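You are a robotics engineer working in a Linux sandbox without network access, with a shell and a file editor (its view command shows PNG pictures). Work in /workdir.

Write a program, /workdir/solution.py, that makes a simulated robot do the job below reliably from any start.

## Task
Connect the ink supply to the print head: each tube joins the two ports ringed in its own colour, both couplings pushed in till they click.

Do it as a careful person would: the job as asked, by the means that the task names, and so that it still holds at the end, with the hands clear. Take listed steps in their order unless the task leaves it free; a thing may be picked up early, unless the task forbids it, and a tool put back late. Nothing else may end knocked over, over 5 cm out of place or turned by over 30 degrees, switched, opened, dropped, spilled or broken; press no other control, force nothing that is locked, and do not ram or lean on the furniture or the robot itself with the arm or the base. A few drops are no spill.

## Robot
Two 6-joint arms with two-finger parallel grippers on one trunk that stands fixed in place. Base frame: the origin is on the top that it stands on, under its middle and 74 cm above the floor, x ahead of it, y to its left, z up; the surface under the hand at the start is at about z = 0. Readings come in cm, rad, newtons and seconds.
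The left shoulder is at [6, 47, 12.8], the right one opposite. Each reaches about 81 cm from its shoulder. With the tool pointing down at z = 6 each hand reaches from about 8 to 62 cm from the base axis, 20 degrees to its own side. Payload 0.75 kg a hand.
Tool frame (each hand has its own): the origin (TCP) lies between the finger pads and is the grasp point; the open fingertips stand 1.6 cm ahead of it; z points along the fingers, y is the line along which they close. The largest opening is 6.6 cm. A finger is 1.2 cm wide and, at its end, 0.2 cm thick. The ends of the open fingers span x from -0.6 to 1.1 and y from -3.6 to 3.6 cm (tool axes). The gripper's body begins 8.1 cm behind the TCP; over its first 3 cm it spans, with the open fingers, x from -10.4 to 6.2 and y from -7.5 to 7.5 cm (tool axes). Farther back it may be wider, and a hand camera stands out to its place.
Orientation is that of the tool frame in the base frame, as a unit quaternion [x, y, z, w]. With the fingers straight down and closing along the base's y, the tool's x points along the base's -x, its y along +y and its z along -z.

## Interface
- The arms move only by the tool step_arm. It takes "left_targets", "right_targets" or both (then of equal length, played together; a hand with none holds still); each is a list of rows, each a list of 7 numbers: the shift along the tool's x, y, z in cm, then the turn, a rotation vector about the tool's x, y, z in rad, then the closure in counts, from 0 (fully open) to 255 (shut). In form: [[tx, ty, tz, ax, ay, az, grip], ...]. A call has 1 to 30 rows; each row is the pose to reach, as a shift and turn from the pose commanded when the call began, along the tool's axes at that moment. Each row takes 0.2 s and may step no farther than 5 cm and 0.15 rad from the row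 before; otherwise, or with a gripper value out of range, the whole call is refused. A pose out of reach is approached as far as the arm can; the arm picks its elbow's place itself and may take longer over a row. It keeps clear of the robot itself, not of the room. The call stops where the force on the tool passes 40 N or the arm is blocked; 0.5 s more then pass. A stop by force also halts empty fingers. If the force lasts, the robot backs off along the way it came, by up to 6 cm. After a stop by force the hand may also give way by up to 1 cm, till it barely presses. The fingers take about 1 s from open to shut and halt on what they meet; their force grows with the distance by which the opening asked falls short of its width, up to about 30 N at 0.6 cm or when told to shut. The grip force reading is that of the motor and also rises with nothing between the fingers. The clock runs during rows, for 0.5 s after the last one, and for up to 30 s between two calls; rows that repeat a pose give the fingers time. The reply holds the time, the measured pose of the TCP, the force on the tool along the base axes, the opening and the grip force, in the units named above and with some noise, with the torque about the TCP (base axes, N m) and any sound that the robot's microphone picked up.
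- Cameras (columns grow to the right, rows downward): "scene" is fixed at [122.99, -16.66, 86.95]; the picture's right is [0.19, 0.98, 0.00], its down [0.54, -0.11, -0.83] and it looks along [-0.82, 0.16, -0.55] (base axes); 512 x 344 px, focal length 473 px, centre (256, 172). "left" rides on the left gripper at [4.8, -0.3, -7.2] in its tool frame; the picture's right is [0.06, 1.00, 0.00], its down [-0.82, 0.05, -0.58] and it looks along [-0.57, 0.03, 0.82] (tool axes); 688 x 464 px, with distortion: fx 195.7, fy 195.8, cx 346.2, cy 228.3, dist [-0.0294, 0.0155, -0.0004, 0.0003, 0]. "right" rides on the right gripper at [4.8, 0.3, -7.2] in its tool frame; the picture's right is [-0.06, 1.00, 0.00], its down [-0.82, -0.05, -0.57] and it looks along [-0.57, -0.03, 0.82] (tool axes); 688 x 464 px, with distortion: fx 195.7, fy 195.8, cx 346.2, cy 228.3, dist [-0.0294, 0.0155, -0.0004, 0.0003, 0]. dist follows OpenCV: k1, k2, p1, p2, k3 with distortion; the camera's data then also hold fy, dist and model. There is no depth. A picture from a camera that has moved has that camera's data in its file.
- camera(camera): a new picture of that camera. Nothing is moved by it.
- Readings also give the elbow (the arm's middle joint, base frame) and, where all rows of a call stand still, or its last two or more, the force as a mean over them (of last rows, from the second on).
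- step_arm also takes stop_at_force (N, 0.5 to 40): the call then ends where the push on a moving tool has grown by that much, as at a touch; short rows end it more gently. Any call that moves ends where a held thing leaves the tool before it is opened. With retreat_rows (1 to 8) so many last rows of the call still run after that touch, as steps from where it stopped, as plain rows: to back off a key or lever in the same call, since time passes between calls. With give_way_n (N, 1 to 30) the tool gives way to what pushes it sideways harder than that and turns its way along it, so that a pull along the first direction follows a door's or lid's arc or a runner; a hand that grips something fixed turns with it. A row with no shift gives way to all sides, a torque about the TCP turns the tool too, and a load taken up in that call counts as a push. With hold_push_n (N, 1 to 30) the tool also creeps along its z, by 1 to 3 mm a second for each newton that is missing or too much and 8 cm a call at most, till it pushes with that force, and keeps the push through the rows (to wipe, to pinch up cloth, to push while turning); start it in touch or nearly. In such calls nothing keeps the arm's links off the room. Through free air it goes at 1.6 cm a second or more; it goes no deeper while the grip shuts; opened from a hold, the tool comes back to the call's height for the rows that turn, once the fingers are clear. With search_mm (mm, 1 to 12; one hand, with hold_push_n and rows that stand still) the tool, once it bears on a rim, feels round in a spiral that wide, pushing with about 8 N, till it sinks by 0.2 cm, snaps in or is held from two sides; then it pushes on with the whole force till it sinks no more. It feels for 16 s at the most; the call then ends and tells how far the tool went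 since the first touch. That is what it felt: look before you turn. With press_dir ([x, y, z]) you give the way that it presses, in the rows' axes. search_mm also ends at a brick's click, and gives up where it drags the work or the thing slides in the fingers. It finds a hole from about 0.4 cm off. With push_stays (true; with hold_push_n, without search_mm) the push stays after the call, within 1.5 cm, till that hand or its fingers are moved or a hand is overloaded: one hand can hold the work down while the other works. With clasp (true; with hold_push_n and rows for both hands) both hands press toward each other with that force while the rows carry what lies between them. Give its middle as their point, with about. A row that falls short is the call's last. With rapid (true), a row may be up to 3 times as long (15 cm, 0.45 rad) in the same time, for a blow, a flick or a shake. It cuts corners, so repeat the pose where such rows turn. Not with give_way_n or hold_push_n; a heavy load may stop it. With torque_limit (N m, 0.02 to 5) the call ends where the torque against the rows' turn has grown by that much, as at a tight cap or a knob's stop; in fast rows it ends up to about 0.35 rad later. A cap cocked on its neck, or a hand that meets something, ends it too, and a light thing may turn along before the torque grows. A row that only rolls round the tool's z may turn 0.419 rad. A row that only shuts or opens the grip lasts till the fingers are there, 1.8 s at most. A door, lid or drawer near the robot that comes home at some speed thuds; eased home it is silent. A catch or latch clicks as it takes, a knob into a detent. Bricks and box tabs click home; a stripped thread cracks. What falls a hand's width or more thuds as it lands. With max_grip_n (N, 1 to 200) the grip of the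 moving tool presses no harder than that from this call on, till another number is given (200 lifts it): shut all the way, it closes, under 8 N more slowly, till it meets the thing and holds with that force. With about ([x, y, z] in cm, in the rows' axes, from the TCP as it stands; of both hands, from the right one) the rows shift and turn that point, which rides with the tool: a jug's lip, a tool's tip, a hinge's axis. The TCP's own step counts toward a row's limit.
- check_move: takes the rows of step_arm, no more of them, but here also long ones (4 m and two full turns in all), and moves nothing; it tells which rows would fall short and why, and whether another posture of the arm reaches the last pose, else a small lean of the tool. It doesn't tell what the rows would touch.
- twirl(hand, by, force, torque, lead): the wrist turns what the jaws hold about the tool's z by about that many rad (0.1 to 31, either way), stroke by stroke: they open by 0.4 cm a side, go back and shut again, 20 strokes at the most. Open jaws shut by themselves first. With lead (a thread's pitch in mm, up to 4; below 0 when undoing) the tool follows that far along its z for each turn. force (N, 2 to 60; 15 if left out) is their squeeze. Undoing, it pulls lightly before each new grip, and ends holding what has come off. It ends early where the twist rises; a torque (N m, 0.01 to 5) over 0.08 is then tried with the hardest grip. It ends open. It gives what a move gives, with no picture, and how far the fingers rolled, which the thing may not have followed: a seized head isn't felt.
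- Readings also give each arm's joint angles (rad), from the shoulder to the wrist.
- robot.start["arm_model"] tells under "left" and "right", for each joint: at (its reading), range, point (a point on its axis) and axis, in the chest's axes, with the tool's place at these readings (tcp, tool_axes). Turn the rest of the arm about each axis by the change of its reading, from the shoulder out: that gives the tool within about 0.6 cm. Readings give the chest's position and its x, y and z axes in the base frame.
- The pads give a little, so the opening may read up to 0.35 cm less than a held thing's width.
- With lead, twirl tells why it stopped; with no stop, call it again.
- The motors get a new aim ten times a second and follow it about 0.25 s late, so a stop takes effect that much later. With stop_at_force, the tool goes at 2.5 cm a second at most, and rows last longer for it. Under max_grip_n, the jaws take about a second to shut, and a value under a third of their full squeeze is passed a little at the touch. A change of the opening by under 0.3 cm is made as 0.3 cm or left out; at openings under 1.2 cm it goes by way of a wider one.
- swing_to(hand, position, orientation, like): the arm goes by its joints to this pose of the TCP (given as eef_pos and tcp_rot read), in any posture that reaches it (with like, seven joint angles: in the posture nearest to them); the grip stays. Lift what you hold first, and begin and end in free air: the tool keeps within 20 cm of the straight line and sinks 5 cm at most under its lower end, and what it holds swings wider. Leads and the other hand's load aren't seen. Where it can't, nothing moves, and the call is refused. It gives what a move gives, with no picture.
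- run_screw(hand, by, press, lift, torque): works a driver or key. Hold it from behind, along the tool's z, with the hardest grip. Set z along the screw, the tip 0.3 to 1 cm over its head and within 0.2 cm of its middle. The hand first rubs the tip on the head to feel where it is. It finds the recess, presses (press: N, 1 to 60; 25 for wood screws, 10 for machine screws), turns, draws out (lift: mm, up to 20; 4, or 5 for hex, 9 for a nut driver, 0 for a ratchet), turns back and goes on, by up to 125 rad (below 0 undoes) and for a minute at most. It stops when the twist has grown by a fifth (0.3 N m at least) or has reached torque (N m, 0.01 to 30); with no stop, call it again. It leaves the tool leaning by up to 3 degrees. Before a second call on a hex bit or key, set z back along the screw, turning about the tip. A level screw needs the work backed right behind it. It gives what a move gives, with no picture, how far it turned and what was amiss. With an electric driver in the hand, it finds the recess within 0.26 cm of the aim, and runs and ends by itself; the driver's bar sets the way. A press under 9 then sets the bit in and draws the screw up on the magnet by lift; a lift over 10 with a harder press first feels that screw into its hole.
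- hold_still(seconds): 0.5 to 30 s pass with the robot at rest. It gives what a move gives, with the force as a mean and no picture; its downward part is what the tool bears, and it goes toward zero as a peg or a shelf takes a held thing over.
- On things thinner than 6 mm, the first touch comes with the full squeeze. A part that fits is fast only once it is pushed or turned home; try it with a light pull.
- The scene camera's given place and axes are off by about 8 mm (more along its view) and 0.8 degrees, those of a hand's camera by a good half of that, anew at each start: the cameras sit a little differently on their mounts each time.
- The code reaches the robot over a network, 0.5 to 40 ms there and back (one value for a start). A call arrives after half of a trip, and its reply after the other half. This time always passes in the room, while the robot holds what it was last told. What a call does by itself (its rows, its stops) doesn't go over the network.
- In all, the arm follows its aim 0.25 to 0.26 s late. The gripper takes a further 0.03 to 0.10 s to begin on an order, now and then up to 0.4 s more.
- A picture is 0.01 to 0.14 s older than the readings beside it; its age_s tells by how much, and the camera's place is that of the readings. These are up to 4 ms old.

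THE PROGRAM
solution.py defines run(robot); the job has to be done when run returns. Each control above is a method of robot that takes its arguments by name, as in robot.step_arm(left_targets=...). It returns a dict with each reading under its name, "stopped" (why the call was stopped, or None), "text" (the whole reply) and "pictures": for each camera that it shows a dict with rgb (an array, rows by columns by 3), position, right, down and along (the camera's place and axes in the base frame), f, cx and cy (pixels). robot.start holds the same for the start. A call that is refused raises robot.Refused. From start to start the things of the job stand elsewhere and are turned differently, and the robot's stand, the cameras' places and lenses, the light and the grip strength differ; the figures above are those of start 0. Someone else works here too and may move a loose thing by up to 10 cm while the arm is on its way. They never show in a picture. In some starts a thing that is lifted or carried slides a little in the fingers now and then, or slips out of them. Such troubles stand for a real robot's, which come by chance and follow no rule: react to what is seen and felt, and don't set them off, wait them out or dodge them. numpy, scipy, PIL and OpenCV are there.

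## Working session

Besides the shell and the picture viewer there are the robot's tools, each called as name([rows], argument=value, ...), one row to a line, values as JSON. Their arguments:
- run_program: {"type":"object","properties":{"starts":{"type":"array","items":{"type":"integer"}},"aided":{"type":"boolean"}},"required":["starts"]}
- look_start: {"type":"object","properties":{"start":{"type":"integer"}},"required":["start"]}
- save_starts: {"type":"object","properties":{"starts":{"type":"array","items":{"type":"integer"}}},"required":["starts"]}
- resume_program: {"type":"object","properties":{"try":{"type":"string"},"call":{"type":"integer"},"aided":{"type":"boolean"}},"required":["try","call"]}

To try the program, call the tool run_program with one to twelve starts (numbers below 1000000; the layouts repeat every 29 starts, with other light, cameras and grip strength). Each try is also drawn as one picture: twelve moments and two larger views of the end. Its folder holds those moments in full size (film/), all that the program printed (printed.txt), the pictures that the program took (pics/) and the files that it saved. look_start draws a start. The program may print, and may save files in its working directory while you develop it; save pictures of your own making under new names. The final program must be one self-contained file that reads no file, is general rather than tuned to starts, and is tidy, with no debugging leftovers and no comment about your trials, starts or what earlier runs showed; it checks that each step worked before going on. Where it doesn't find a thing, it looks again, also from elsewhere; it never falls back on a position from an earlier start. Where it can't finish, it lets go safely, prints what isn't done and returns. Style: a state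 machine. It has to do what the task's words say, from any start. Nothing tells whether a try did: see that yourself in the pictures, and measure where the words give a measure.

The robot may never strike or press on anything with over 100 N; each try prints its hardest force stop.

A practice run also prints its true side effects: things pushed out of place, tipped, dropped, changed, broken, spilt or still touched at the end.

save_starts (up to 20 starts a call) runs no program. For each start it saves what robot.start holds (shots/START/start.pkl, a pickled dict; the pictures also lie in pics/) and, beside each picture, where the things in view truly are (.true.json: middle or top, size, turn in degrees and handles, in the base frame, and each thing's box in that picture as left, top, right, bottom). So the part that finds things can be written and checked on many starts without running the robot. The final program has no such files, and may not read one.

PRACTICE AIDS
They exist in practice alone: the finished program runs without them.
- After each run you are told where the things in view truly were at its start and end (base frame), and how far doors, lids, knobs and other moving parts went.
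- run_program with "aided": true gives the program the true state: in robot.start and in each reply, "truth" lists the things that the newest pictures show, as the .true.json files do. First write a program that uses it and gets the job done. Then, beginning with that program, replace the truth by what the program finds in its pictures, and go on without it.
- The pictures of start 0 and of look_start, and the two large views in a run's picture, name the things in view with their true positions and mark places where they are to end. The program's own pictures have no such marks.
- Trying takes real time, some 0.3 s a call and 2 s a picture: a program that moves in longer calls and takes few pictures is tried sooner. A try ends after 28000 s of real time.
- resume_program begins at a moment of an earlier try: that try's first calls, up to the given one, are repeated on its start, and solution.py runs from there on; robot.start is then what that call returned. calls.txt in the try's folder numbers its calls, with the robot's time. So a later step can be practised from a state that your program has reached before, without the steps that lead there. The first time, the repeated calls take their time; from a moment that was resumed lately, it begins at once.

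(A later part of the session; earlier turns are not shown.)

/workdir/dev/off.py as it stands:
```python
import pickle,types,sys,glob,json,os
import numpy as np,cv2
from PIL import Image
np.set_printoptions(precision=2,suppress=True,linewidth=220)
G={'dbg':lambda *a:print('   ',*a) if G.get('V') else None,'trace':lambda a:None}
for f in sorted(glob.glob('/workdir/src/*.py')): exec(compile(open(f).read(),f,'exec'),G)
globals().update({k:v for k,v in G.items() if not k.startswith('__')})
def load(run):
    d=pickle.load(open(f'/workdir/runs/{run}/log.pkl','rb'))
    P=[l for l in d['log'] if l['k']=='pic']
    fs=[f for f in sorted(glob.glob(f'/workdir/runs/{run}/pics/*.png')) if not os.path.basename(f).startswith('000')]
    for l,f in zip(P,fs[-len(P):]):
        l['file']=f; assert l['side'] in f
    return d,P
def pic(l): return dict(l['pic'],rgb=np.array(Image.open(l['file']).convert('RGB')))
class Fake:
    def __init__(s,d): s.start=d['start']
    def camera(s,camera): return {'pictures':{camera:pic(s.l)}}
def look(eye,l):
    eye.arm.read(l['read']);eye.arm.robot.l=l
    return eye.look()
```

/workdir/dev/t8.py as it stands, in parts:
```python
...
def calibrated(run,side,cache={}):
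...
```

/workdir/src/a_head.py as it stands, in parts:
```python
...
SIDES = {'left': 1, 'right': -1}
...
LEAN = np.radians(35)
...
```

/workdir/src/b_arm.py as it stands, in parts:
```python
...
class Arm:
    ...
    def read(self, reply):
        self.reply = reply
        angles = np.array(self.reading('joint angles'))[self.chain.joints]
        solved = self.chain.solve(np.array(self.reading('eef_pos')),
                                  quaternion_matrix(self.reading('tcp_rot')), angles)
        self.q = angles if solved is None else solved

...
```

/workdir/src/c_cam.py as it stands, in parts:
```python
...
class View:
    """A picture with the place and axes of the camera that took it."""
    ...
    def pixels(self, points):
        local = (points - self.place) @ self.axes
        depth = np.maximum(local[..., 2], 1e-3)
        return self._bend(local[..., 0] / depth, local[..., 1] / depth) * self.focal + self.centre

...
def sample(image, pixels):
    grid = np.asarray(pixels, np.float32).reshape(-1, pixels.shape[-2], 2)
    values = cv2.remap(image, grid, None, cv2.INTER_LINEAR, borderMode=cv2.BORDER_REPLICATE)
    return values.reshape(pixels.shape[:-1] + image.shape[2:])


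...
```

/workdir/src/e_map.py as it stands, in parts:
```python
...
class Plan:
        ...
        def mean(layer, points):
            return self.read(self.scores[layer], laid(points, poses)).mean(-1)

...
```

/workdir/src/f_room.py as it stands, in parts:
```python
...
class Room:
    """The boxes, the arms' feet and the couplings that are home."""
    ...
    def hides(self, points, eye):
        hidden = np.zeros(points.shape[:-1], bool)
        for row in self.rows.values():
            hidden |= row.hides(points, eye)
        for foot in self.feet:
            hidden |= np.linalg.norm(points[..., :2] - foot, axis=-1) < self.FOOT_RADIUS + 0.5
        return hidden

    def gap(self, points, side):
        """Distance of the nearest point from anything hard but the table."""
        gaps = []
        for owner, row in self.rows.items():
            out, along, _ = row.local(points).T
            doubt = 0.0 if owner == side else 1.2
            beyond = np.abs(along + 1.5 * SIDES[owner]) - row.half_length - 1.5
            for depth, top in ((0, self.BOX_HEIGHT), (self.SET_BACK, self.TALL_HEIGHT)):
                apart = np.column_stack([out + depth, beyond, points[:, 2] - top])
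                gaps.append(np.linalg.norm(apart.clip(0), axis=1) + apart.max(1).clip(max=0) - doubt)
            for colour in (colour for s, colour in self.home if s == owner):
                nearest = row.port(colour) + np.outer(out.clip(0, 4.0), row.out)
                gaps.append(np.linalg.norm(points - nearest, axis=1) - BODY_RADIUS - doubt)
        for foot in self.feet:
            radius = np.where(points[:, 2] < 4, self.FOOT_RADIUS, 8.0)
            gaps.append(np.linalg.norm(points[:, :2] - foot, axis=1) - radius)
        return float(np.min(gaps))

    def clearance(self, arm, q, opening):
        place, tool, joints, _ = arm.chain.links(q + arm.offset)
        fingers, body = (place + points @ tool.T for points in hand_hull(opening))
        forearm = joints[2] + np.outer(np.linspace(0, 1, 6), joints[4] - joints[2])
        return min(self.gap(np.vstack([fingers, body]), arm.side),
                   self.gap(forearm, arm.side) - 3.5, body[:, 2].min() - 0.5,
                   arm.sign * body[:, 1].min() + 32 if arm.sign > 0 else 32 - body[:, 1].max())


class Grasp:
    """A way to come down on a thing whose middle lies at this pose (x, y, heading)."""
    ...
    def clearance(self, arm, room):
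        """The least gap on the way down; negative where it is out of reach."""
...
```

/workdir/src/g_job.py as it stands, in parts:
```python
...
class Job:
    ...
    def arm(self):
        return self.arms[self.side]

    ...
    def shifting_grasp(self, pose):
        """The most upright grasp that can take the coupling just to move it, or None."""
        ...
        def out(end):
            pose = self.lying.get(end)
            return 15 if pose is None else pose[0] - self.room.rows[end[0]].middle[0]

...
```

View /workdir/v/m.png

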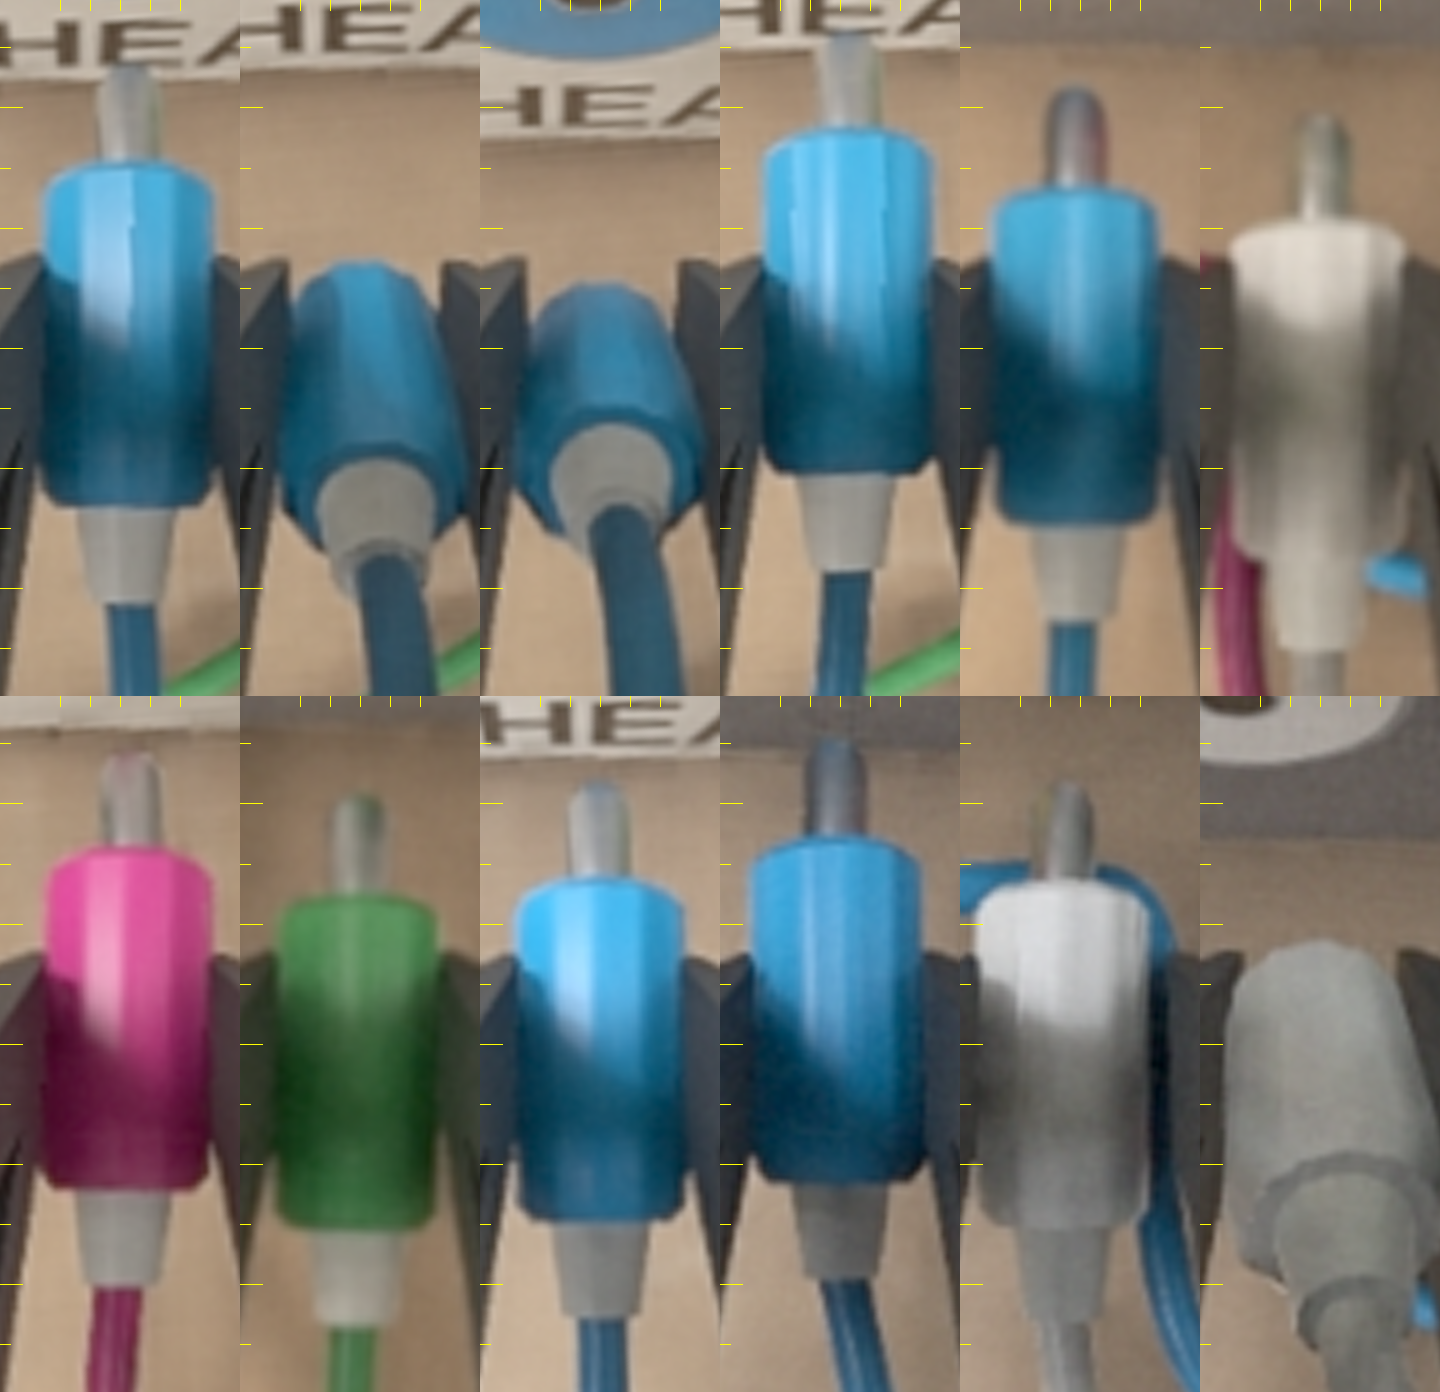

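```bash
cd /workdir/dev && cat > t10.py <<'E'
from off import *
D=pickle.load(open('/workdir/v/held1.pkl','rb'))
# measure landmarks separately
def marks(v,m,ah,ac,colour):
    up=np.cross(ah,ac); up*=np.sign(up@(v.place-m))
    steps=np.arange(-3.8,3.8,0.0125); out=[]
    def prof(sides,r):
        sides=np.r_[sides,-np.array(sides)]
        rise=np.sqrt(np.maximum(r*r-sides**2,0))
        rgb=sample(v.image,v.pixels((m+np.outer(sides,ac)+np.outer(rise,up))[:,None]+np.outer(steps,ah)))
        g=ndimage.gaussian_filter1d(rgb,3,axis=1,order=1)
        lvl=ndimage.gaussian_filter1d(rgb.mean(-1),24,axis=1)+25
        g=(g/lvl[...,None]); g=g-0.6*g.mean(-1,keepdims=True)
        return np.linalg.norm(g,axis=-1).mean(0)*10
    w=colour=='white'
    P=[prof([0.02,0.07],0.1),prof([0.33,0.4,0.47] if w else [0.05,0.12,0.33,0.4],0.58),prof([0.47,0.52] if w else [0.05,0.15,0.25],0.58),prof([0.24,0.28] if w else [0.03,0.1],0.3)]
    nom=[2.25,1.3,-1.3,-2.12]
    sh=np.arange(-0.8,0.8,0.0125)
    sc=sum(np.interp(sh+n,steps,ndimage.maximum_filter1d(np.sqrt(p),13)) for p,n in zip(P,nom))
    s0=sh[ndimage.gaussian_filter1d(sc,3).argmax()]
    for p,n in zip(P,nom):
        k=np.where(np.abs(steps-n-s0)<0.25)[0]; i=k[p[k].argmax()]
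        j=np.arange(i-8,i+9); ww=(p[j]-0.6*p[i]).clip(0)
        out.append((steps[j]@ww/ww.sum(),p[i]))
    return np.array(out)
if __name__=='__main__':
  for s in D:
    if s['tilt'] is not None and s['tilt']<60: continue
    v=View(s['pic'],s['place'],s['axes']); R=s['tool']
    m=s['tcp']+R@[0.17,0,1.3]; ah=R@[np.cos(LEAN),0,np.sin(LEAN)]; ac=R[:,1]
    o=marks(v,m,ah,ac,s['colour']); x=o[:,0]; mid=(x[1]+x[2])/2; L=x[1]-x[2]
    z=''
    if s['seen']:
        # believed middle in ring frame
        mz=(s['seen'][0]+s['seen'][1]@v.axes.T@(m-v.place))[2]
        tz=s['centre'][2] if s['centre'] else s['end'][2]
        z='err %.2f'%(tz-mz)
    print(s['run'][9:],s['n'],s['side'][0],s['kind'],s['colour'],s['tilt'],'mid %.2f L %.3f tip %.3f col %.3f'%(mid,L,(x[0]-mid)/L*2.6,(x[3]-mid)/L*2.6),o[:,1],z,s['opening'])
E
python3 t10.py
```

```text
3 80 l held blue None mid -0.07 L 2.708 tip 2.150 col -2.053 [0.18 0.63 0.54 0.67]  1.26
3 84 l sight blue None mid 0.02 L 2.701 tip 2.248 col -2.049 [0.25 0.59 0.51 0.51] err 0.29 1.24
3 100 l sight blue None mid 0.48 L 2.928 tip 2.072 col -1.891 [0.4  0.08 0.38 0.2 ] err 1.83 1.26
3 116 l sight blue None mid 0.75 L 2.909 tip 2.098 col -1.876 [0.57 0.35 0.42 0.29] err 2.05 1.24
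3 143 l held blue None mid 0.20 L 2.695 tip 2.153 col -2.058 [0.18 0.59 0.57 0.66]  1.26
3 147 l sight blue None mid 0.28 L 2.702 tip 2.279 col -2.048 [0.33 0.6  0.58 0.67] err 0.22 1.26
3 175 r held blue None mid -0.02 L 2.664 tip 2.180 col -2.076 [0.15 0.5  0.51 0.6 ]  1.26
3 179 r sight blue None mid -0.13 L 2.656 tip 2.229 col -2.074 [0.27 0.58 0.45 0.45] err 0.05 1.26
3 198 r held white 92 mid -0.24 L 2.704 tip 2.107 col -2.040 [0.18 0.38 0.42 0.22]  1.26
3 202 r sight white 92 mid -0.40 L 2.675 tip 2.252 col -2.028 [0.12 0.27 0.51 0.16] err 0.03 1.26
3 233 l held pink 90 mid 0.08 L 2.701 tip 2.168 col -2.048 [0.18 0.46 0.49 0.54]  1.24
3 237 l sight pink 89 mid 0.11 L 2.680 tip 2.423 col -2.049 [0.3  0.45 0.43 0.5 ] err 0.24 1.26
3 280 r held green 90 mid -0.12 L 2.662 tip 2.108 col -2.065 [0.23 0.36 0.44 0.53]  1.26
3 284 r sight green 90 mid -0.21 L 2.647 tip 2.216 col -2.071 [0.18 0.34 0.39 0.39] err -0.22 1.26
4 67 l held blue None mid -0.00 L 2.683 tip 2.119 col -2.072 [0.13 0.57 0.51 0.57]  1.28
4 71 l sight blue None mid -0.11 L 2.677 tip 2.432 col -2.074 [0.35 0.64 0.49 0.39] err 0.28 1.25
4 107 r held blue None mid 0.06 L 2.715 tip 2.170 col -2.046 [0.14 0.56 0.53 0.67]  1.25
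4 111 r sight blue None mid 0.19 L 2.703 tip 2.232 col -2.044 [0.21 0.68 0.41 0.34] err 0.09 1.28
4 136 r held white 91 mid -0.19 L 2.644 tip 2.137 col -2.145 [0.16 0.28 0.21 0.12]  1.48
4 140 r sight white 90 mid -0.11 L 2.628 tip 2.163 col -2.003 [0.12 0.37 0.16 0.04] err 0.00 1.48
4 195 r held white 80 mid -0.29 L 2.662 tip 2.053 col -2.082 [0.19 0.35 0.32 0.3 ]  1.25
4 199 r sight white 81 mid -0.17 L 2.620 tip 2.112 col -2.104 [0.27 0.42 0.4  0.17] err -0.04 1.25
4 272 r held white 79 mid -0.38 L 2.719 tip 2.028 col -2.113 [0.33 0.38 0.37 0.42]  1.25
4 276 r sight white 79 mid -0.25 L 2.678 tip 2.057 col -2.116 [0.3  0.44 0.29 0.21] err 0.19 1.25
5 51 r held blue None mid -0.15 L 2.683 tip 2.161 col -2.070 [0.17 0.46 0.37 0.31]  1.25
5 55 r sight blue None mid -0.08 L 2.654 tip 2.236 col -2.091 [0.19 0.5  0.5  0.4 ] err 0.05 1.25
5 76 l held blue None mid 0.03 L 2.648 tip 2.179 col -2.076 [0.14 0.47 0.44 0.54]  1.25
5 80 l sight blue None mid -0.03 L 2.636 tip 2.229 col -2.077 [0.18 0.46 0.44 0.5 ] err -0.01 1.25
5 122 r held white 90 mid -0.08 L 2.627 tip 2.164 col -2.030 [0.31 0.49 0.4  0.39]  1.25
5 126 r sight white 90 mid 0.00 L 2.565 tip 2.258 col -2.038 [0.25 0.27 0.15 0.1 ] err -0.40 1.25
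5 159 r held green 91 mid 0.05 L 2.681 tip 2.194 col -2.065 [0.21 0.39 0.31 0.34]  1.25
5 163 r sight green 91 mid 0.14 L 2.655 tip 2.238 col -2.079 [0.16 0.35 0.5  0.45] err -0.03 1.25
5 193 l held black 90 mid 0.12 L 2.625 tip 2.203 col -2.094 [0.13 0.38 0.68 0.71]  1.25
5 197 l sight black None mid 0.06 L 2.624 tip 2.176 col -2.093 [0.15 0.47 0.72 0.63] err -0.74 1.25
5 249 r held pink 90 mid 0.09 L 2.676 tip 2.188 col -2.081 [0.17 0.34 0.38 0.4 ]  1.25
5 253 r sight pink 90 mid 0.24 L 2.656 tip 2.450 col -2.086 [0.32 0.37 0.49 0.45] err 0.04 1.25
5 273 l held pink 90 mid -0.08 L 2.639 tip 2.163 col -2.083 [0.16 0.4  0.42 0.48]  1.25
34 51 r held blue None mid 0.07 L 2.694 tip 2.115 col -2.044 [0.23 0.45 0.64 0.74]  1.25
34 55 r sight blue None mid 0.05 L 2.698 tip 2.220 col -2.044 [0.28 0.7  0.66 0.56] err 0.06 1.25
34 81 l held blue None mid 0.05 L 2.663 tip 2.202 col -2.062 [0.17 0.44 0.49 0.51]  1.25
34 85 l sight blue None mid -0.00 L 2.677 tip 2.353 col -2.054 [0.36 0.51 0.51 0.48] err 0.12 1.25
34 142 r held white 90 mid -0.15 L 2.548 tip 2.130 col -2.071 [0.17 0.26 0.34 0.29]  1.25
34 146 r sight white 90 mid -0.17 L 2.550 tip 2.217 col -2.052 [0.38 0.37 0.16 0.11] err -0.47 1.25
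34 179 r held green 90 mid -0.21 L 2.668 tip 2.121 col -2.040 [0.19 0.36 0.5  0.73]  1.27
34 183 r sight green 90 mid -0.25 L 2.658 tip 2.223 col -2.052 [0.26 0.39 0.47 0.58] err -0.28 1.25
34 237 r held green 90 mid -0.06 L 2.703 tip 2.097 col -2.038 [0.24 0.36 0.49 0.75]  1.25
34 241 r sight green 90 mid -0.09 L 2.691 tip 2.210 col -2.049 [0.16 0.41 0.52 0.56] err -0.05 1.25
34 275 l held green 90 mid -0.01 L 2.662 tip 2.205 col -2.064 [0.16 0.33 0.62 0.4 ]  1.25
34 279 l sight green 90 mid -0.03 L 2.672 tip 2.197 col -2.062 [0.21 0.43 0.51 0.53] err 0.16 1.25
```

```bash
cd /workdir && python3 - <<'E'
p='src/f_room.py'; s=open(p).read()
s=s.replace('''    def gap(self, points, side):
        """Distance of the nearest point from anything hard but the table."""''','''    def gap(self, points, side, feet=True):
        """Distance of the nearest point from anything hard but the table."""''')
s=s.replace('''        for foot in self.feet:
            radius =''','''        for foot in self.feet * feet:
            radius =''')
s=s.replace("return float(np.min(gaps))","return float(np.min(gaps, initial=50))")
s=s.replace("self.gap(forearm, arm.side) - 3.5","self.gap(forearm, arm.side, feet=False) - 3.5")
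open(p,'w').write(s)
E
cd dev && cat > t11.py <<'E'
from t8 import *
run='017_start5'
E_={s:calibrated(run,s) for s in SIDES}
room=Room([e.arm for e in E_.values()]); room.rows={s:e.row for s,e in E_.items()}
print(E_['left'].arm.chain.limits, E_['left'].arm.chain.points)
J=G['Job'].__new__(G['Job']); J.room=room; J.arms={s:e.arm for s,e in E_.items()}
for side in('left',):
  J.side=side; a=J.arm
  for h in (90,60,120,180):
    print('heading',h)
    for x in range(18,47,2):
        line=''
        for y in range(0,52,2):
            pose=np.array([x-0.6,y*a.sign,np.radians(h)*a.sign]); c=Grasp(pose).clearance(a,room)
            if c>2.2: ch='#'
            elif c>1: ch='+'
            else:
                g=J.shifting_grasp(pose)
                ch='.' if g is None else 'f' if g.style[2] else 'v' if g.style[1]==0 else 'r'
            line+=ch
        print('%2d'%x,line)
E
python3 t11.py
```

```text
[[-3.05  3.05]
 [-1.82  1.22]
 [ 0.03  3.11]
 [-3.05  3.05]
 [-1.83  2.2 ]
 [-3.05  3.05]] [[ 6.01 47.02  7.99]
 [ 6.01 47.02 12.79]
 [15.76 34.35 38.86]
 [27.64 18.91 43.4 ]
 [33.58 11.19 45.67]
 [33.47 11.32 35.2 ]]
heading 90
18 ..............ffrffr......
20 ..rrrrrrrrrrrrfvvvvvvr....
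22 rrrrrrrrrrrrrrrvvvv+#+rrrr
24 rrvvvvvvvvvvvvvvvv++####++
26 rvvvvv+###################
28 vvv+++####################
30 vvvv######################
32 vvvv######################
34 vvvv######################
36 vvvvv#####################
38 vvvvv#####################
40 vvvvvv####################
42 vvvvvvv###################
44 vvvvvvv###################
46 vvvvvvvv##################
heading 60
18 ..ffffffffffffffffff......
20 ..ffffrrrrrrrrffffffrr....
22 rffffrrrrrrrrffffffvvvvrrv
24 rffffffffffffffffffvvvvvvv
26 vffffffvvvvvvvvvvvvvvv++vv
28 vvvvvvvvvvvvvvvvvvvvvv+###
30 vvvvvvvvv+################
32 vv+++++++#################
34 vv+#######################
36 vvv#######################
38 vvv#######################
40 vvv#######################
42 vvv#######################
44 vvvv######################
46 rvvvv#####################
heading 120
18 ......rrrrrrrrrrrrvv......
20 ..rrrrrrrrrrrrrrrrv++v....
22 rrrrrrv+++++++++++####++++
24 rrr+++####################
26 vvv#######################
28 vvv#######################
30 vvvv######################
32 vvvvv#####################
34 vvvvv#####################
36 vvvvvv####################
38 vvvvvvv###################
40 vvvvvvvv##################
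42 vvvvvvvv##################
44 vvvvvvvvv#################
46 vvvvvvvvvvv###############
heading 180
18 ..rr+++++++++++++##+......
20 ..r+################++vvvv
22 ##########################
24 ##########################
26 ##########################
28 ##########################
30 ##########################
32 v#########################
34 vv########################
36 vvv#######################
38 vvvv######################
40 vvvvv#####################
42 vvvvvv####################
44 vvvvvvvv##################
46 vvvvvvvvv#################
```

```bash
cd /workdir && wc -l src/*.py && cat src/a_head.py src/b_arm.py
```

```text
  113 src/a_head.py
  149 src/b_arm.py
   99 src/c_cam.py
  239 src/d_row.py
  129 src/e_map.py
  100 src/f_room.py
  474 src/g_job.py
 1303 total
"""Connect the ink supply to the print head: six tubes, twelve push-fit couplings.

Each arm serves the row of ports on its own side.  It first calibrates itself on the
coloured rings, then finds, picks up, aims and pushes home one coupling at a time.
Lengths are in cm, angles in rad, forces in N, all in the base frame.
"""
import collections
import itertools

import cv2
import numpy as np
from scipy import ndimage

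SIDES = {'left': 1, 'right': -1}
COLOURS = ('blue', 'pink', 'yellow', 'green', 'white', 'black')
UP = np.array([0.0, 0.0, 1.0])

# Sizes of the parts.  Places along a coupling count from the middle of its body.
PORT_HEIGHT = 4.0
RING_RADIUS = 1.445
BODY_RADIUS = 0.7
BODY_HALF = 1.25
COLLAR_END = -2.05
STEM_END = 2.2
TUBE_RADIUS = 0.25

# The hand leans by this much toward the stem, so its camera looks straight down on it.
LEAN = np.radians(35)
OPEN = 6.6


# ---------------------------------------------------------------- geometry

def rotation(vector):
    return cv2.Rodrigues(np.asarray(vector, float))[0]


def rotation_vector(matrix):
    skew = np.array([matrix[2, 1] - matrix[1, 2], matrix[0, 2] - matrix[2, 0],
                     matrix[1, 0] - matrix[0, 1]]) / 2
    sine = np.linalg.norm(skew)
    return skew * np.arctan2(sine, (np.trace(matrix) - 1) / 2) / max(sine, 1e-12)


def quaternion_matrix(quaternion):
    vector = np.array(quaternion[:3], float)
    sine = max(np.linalg.norm(vector), 1e-12)
    return rotation(vector / sine * 2 * np.arctan2(sine, quaternion[3]))


def squared_up(matrix):
    u, _, vt = np.linalg.svd(matrix)
    return u @ vt


def level(heading):
    return np.array([np.cos(heading), np.sin(heading), 0.0])


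def wrapped(angle):
    return (angle + np.pi) % (2 * np.pi) - np.pi


def hand_axes(heading, lean=LEAN, roll=0.0):
    """Tool axes with x toward the heading, the fingers leaning that way, rolled about it."""
    ahead = level(heading)
    x = ahead * np.cos(lean) + UP * np.sin(lean)
    z = ahead * np.sin(lean) - UP * np.cos(lean)
    return rotation(ahead * roll) @ np.column_stack([x, np.cross(z, x), z])


class Chain:
    """Kinematics of one arm."""

    def __init__(self, model, chest):
        self.joints = [i for i, axis in enumerate(model['axis']) if any(axis)]
        self.rest = np.array(model['at'])[self.joints]
        self.points = np.array(model['point'])[self.joints] + chest
        axes = np.array(model['axis'])[self.joints]
        self.axes = axes / np.linalg.norm(axes, axis=1, keepdims=True)
        self.limits = np.array(model['range'])[self.joints]
        self.tcp = np.array(model['tcp']) + chest
        self.tool = squared_up(np.array(model['tool_axes']).T)

    def links(self, q):
        """The tool's place and axes, and each joint's point and axis."""
        turn, shift, points, axes = np.eye(3), np.zeros(3), [], []
        for point, axis, angle in zip(self.points, self.axes, q - self.rest):
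            points.append(turn @ point + shift)
            axes.append(turn @ axis)
            turn = turn @ rotation(axis * angle)
            shift = points[-1] - turn @ point
        return turn @ self.tcp + shift, turn @ self.tool, np.array(points), np.array(axes)

    def pose(self, q):
        return self.links(q)[:2]

    def jacobian(self, q, point):
        points, axes = self.links(q)[2:]
        return np.vstack([np.cross(axes, point - points).T, axes.T])

    def solve(self, place, tool, seed):
        """Joint angles near the seed that reach the pose, or None."""
        q = np.array(seed, float)
        for _ in range(25):
            at, turn, points, axes = self.links(q)
            error = np.r_[place - at, rotation_vector(tool @ turn.T)]
            if np.abs(error).max() < 1e-4:
                return q
            jacobian = np.vstack([np.cross(axes, at - points).T, axes.T])
            step = np.linalg.lstsq(jacobian, error, rcond=None)[0]
            q += step * min(1.0, 0.4 / np.abs(step).max())
        return None


# ---------------------------------------------------------------- one arm

class Arm:
    """An arm with soft, sticking joints whose readings are off by constant angles.

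    q holds the joint readings, q + offset the true angles and aim the commanded ones.
    A joint that moves trails its aim by sag + direction * slack; both are learnt.
    """

    STIFFNESS = np.array([50.0, 190.0, 160.0, 70.0, 55.0, 12.0])

    def __init__(self, robot, side):
        self.robot, self.side, self.sign = robot, side, SIDES[side]
        self.chain = Chain(robot.start['arm_model'][side], robot.start['chest position'])
        self.offset = np.zeros(6)
        self.grip = 0
        self.trail = np.array([[0, -4, 2, 0, 0, 0], [2.5, 12, 8.5, 4.5, 5.5, 3.5]]).T * 1e-3
        self.trail_cov = np.array([np.diag([4e-3, 0.3 * s]) ** 2 for s in self.trail[:, 1]])
        self.read(robot.start)
        self.aim = self.q.copy()

    def read(self, reply):
        self.reply = reply
        angles = np.array(self.reading('joint angles'))[self.chain.joints]
        solved = self.chain.solve(np.array(self.reading('eef_pos')),
                                  quaternion_matrix(self.reading('tcp_rot')), angles)
        self.q = angles if solved is None else solved

    def reading(self, name):
        return self.reply[f'{self.side}_{name}']

    def pose(self):
        return self.chain.pose(self.q + self.offset)

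    def posture(self, place, tool, seed=None):
        """Joint readings, within the limits, at which the tool truly has this pose."""
        if seed is None:
            seed = self.chain.rest.copy()
            wrist = place - 20 * tool[:, 2] - self.chain.points[0]
            rest_wrist = self.chain.points[4] - self.chain.points[0]
            seed[0] -= wrapped(np.arctan2(wrist[1], wrist[0])
                               - np.arctan2(rest_wrist[1], rest_wrist[0]))
            turn = self.chain.pose(seed)[1].T @ tool
            seed[5] += np.arctan2(turn[1, 0] - turn[0, 1], turn[0, 0] + turn[1, 1])
        q = self.chain.solve(np.asarray(place, float), tool, seed + self.offset)
        if q is None:
            return None
        q = q - self.offset
        q[5] = wrapped(q[5])
        margin = np.array([0.05, 0.05, 0.2, 0.05, 0.03, 0.05])
        low, high = self.chain.limits.T
        return q if np.all((q > low + margin) & (q < high - margin)) and q[4] > 0.15 else None

    def send(self, aims, **options):
        """Plays the aims as rows; returns why the arm was stopped, if it was."""
        rows = []
        for aim in aims:
            before = rows[-1] if rows else self.aim
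            (p0, r0), (p1, r1) = self.chain.pose(before), self.chain.pose(aim)
            count = int(max(np.linalg.norm(p1 - p0) / 4.4, np.abs(aim - before).max() / 0.2,
                            np.linalg.norm(rotation_vector(r0.T @ r1)) / 0.135)) + 1
            rows += [before + (aim - before) * (k + 1) / count for k in range(count)]
        for first in range(0, len(rows), 30):
            place, tool = self.chain.pose(self.aim)
            batch = rows[first:first + 30]
            targets = [[*map(float, tool.T @ (p - place)), *map(float, rotation_vector(tool.T @ r)),
                        self.grip] for p, r in map(self.chain.pose, batch)]
            self.read(self.robot.step_arm(**{f'{self.side}_targets': targets}, **options))
            reset = self.reply['stopped'] or 'now the measured one' in self.reply['text']
            self.aim = self.q.copy() if reset else batch[-1]
            trace(self)  #dbg
            if self.reply['stopped']:
                return self.reply['stopped']
        return None

    def lead(self, start, goal, otherwise):
        """By how much each aim has to lead for its joint to get from start to goal."""
        way = goal - start
        moving = self.trail[:, 0] + np.sign(way) * self.trail[:, 1]
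        return np.where(np.abs(way) > 1.2e-3, moving, otherwise)

    def learn(self, moved, last_way):
        for j in range(6):
            self.trail_cov[j, 0, 0] += (3e-4 + 4e-3 * np.abs(moved).max()) ** 2
            if abs(moved[j]) > 2.5e-3 and abs(last_way[j]) > 2.5e-3:
                row = np.array([1.0, np.sign(last_way[j])])
                spread = self.trail_cov[j] @ row
                gain = spread / (row @ spread + 1.5e-3 ** 2)
                surprise = self.aim[j] - self.q[j] - row @ self.trail[j]
                self.trail[j] += gain * np.clip(surprise, -0.01, 0.01)
                self.trail_cov[j] -= np.outer(gain, spread)

    def follow(self, postures, free=True, **options):
        """Goes through the postures and comes to rest in the last one, in spite of friction."""
        start, goal = self.q.copy(), postures[-1]
        before = postures[-2] if len(postures) > 1 else start
        lead = self.lead(before, goal, self.aim - start if len(postures) == 1 else self.trail[:, 0])
        ease = goal + (before - goal) * min(0.25, 0.015 / max(np.abs(goal - before).max(), 1e-9))
        aims = [q + self.trail[:, 0] for q in postures[:-2]] + [before + lead, ease + lead, goal + lead]
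        stopped = self.send(aims, **options)
        if free and not stopped:
            self.learn(self.q - start, goal - before)
        return stopped

    def route(self, poses):
        """Postures that take the TCP on straight lines through the poses, or None."""
        postures = [self.q]
        for place, tool in poses:
            start = postures[-1]
            goal = self.posture(place, tool)
            if goal is None:
                return None
            origin, turn = self.chain.pose(start + self.offset)
            count = int(max(np.linalg.norm(place - origin) / 4.0, np.abs(goal - start).max() / 0.11,
                            np.linalg.norm(rotation_vector(turn.T @ tool)) / 0.11)) + 1
            for k in range(1, count):
                between = start + (goal - start) * k / count
                q = self.posture(origin + (place - origin) * k / count,
                                 self.chain.pose(between + self.offset)[1], between)
                if q is not None:
                    postures.append(q)
            postures.append(goal)
        return postures[1:]

    def go(self, *poses, **options):
        """Moves through the poses (place, tool axes); tells whether it got to the end."""
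        postures = self.route([(np.asarray(p, float), r) for p, r in poses])
        return postures is not None and not self.follow(postures, **options)

    def want_opening(self, opening):
        """The fingers go to this opening along with the next move."""
        self.grip = float(np.interp(opening, [0, 2.24, 3.8, OPEN], [255, 170, 110, 0]))

    def set_opening(self, opening):
        self.want_opening(opening)
        self.send([self.aim])

    def ease_off(self):
        """The aim at which the arm stays where it is without pressing."""
        return self.q + self.trail[:, 0]

    def pressing(self, q, point, force):
        """The aim at which the arm, standing at q, moves on against this force at the point."""
        jacobian = self.chain.jacobian(q + self.offset, point)
        way = np.linalg.solve(jacobian, np.r_[force / np.linalg.norm(force), 0, 0, 0])
        return (q + self.trail[:, 0] + self.trail[:, 1] * np.clip(way / 0.004, -1, 1)
                + jacobian[:3].T @ force / 100 / self.STIFFNESS)
```

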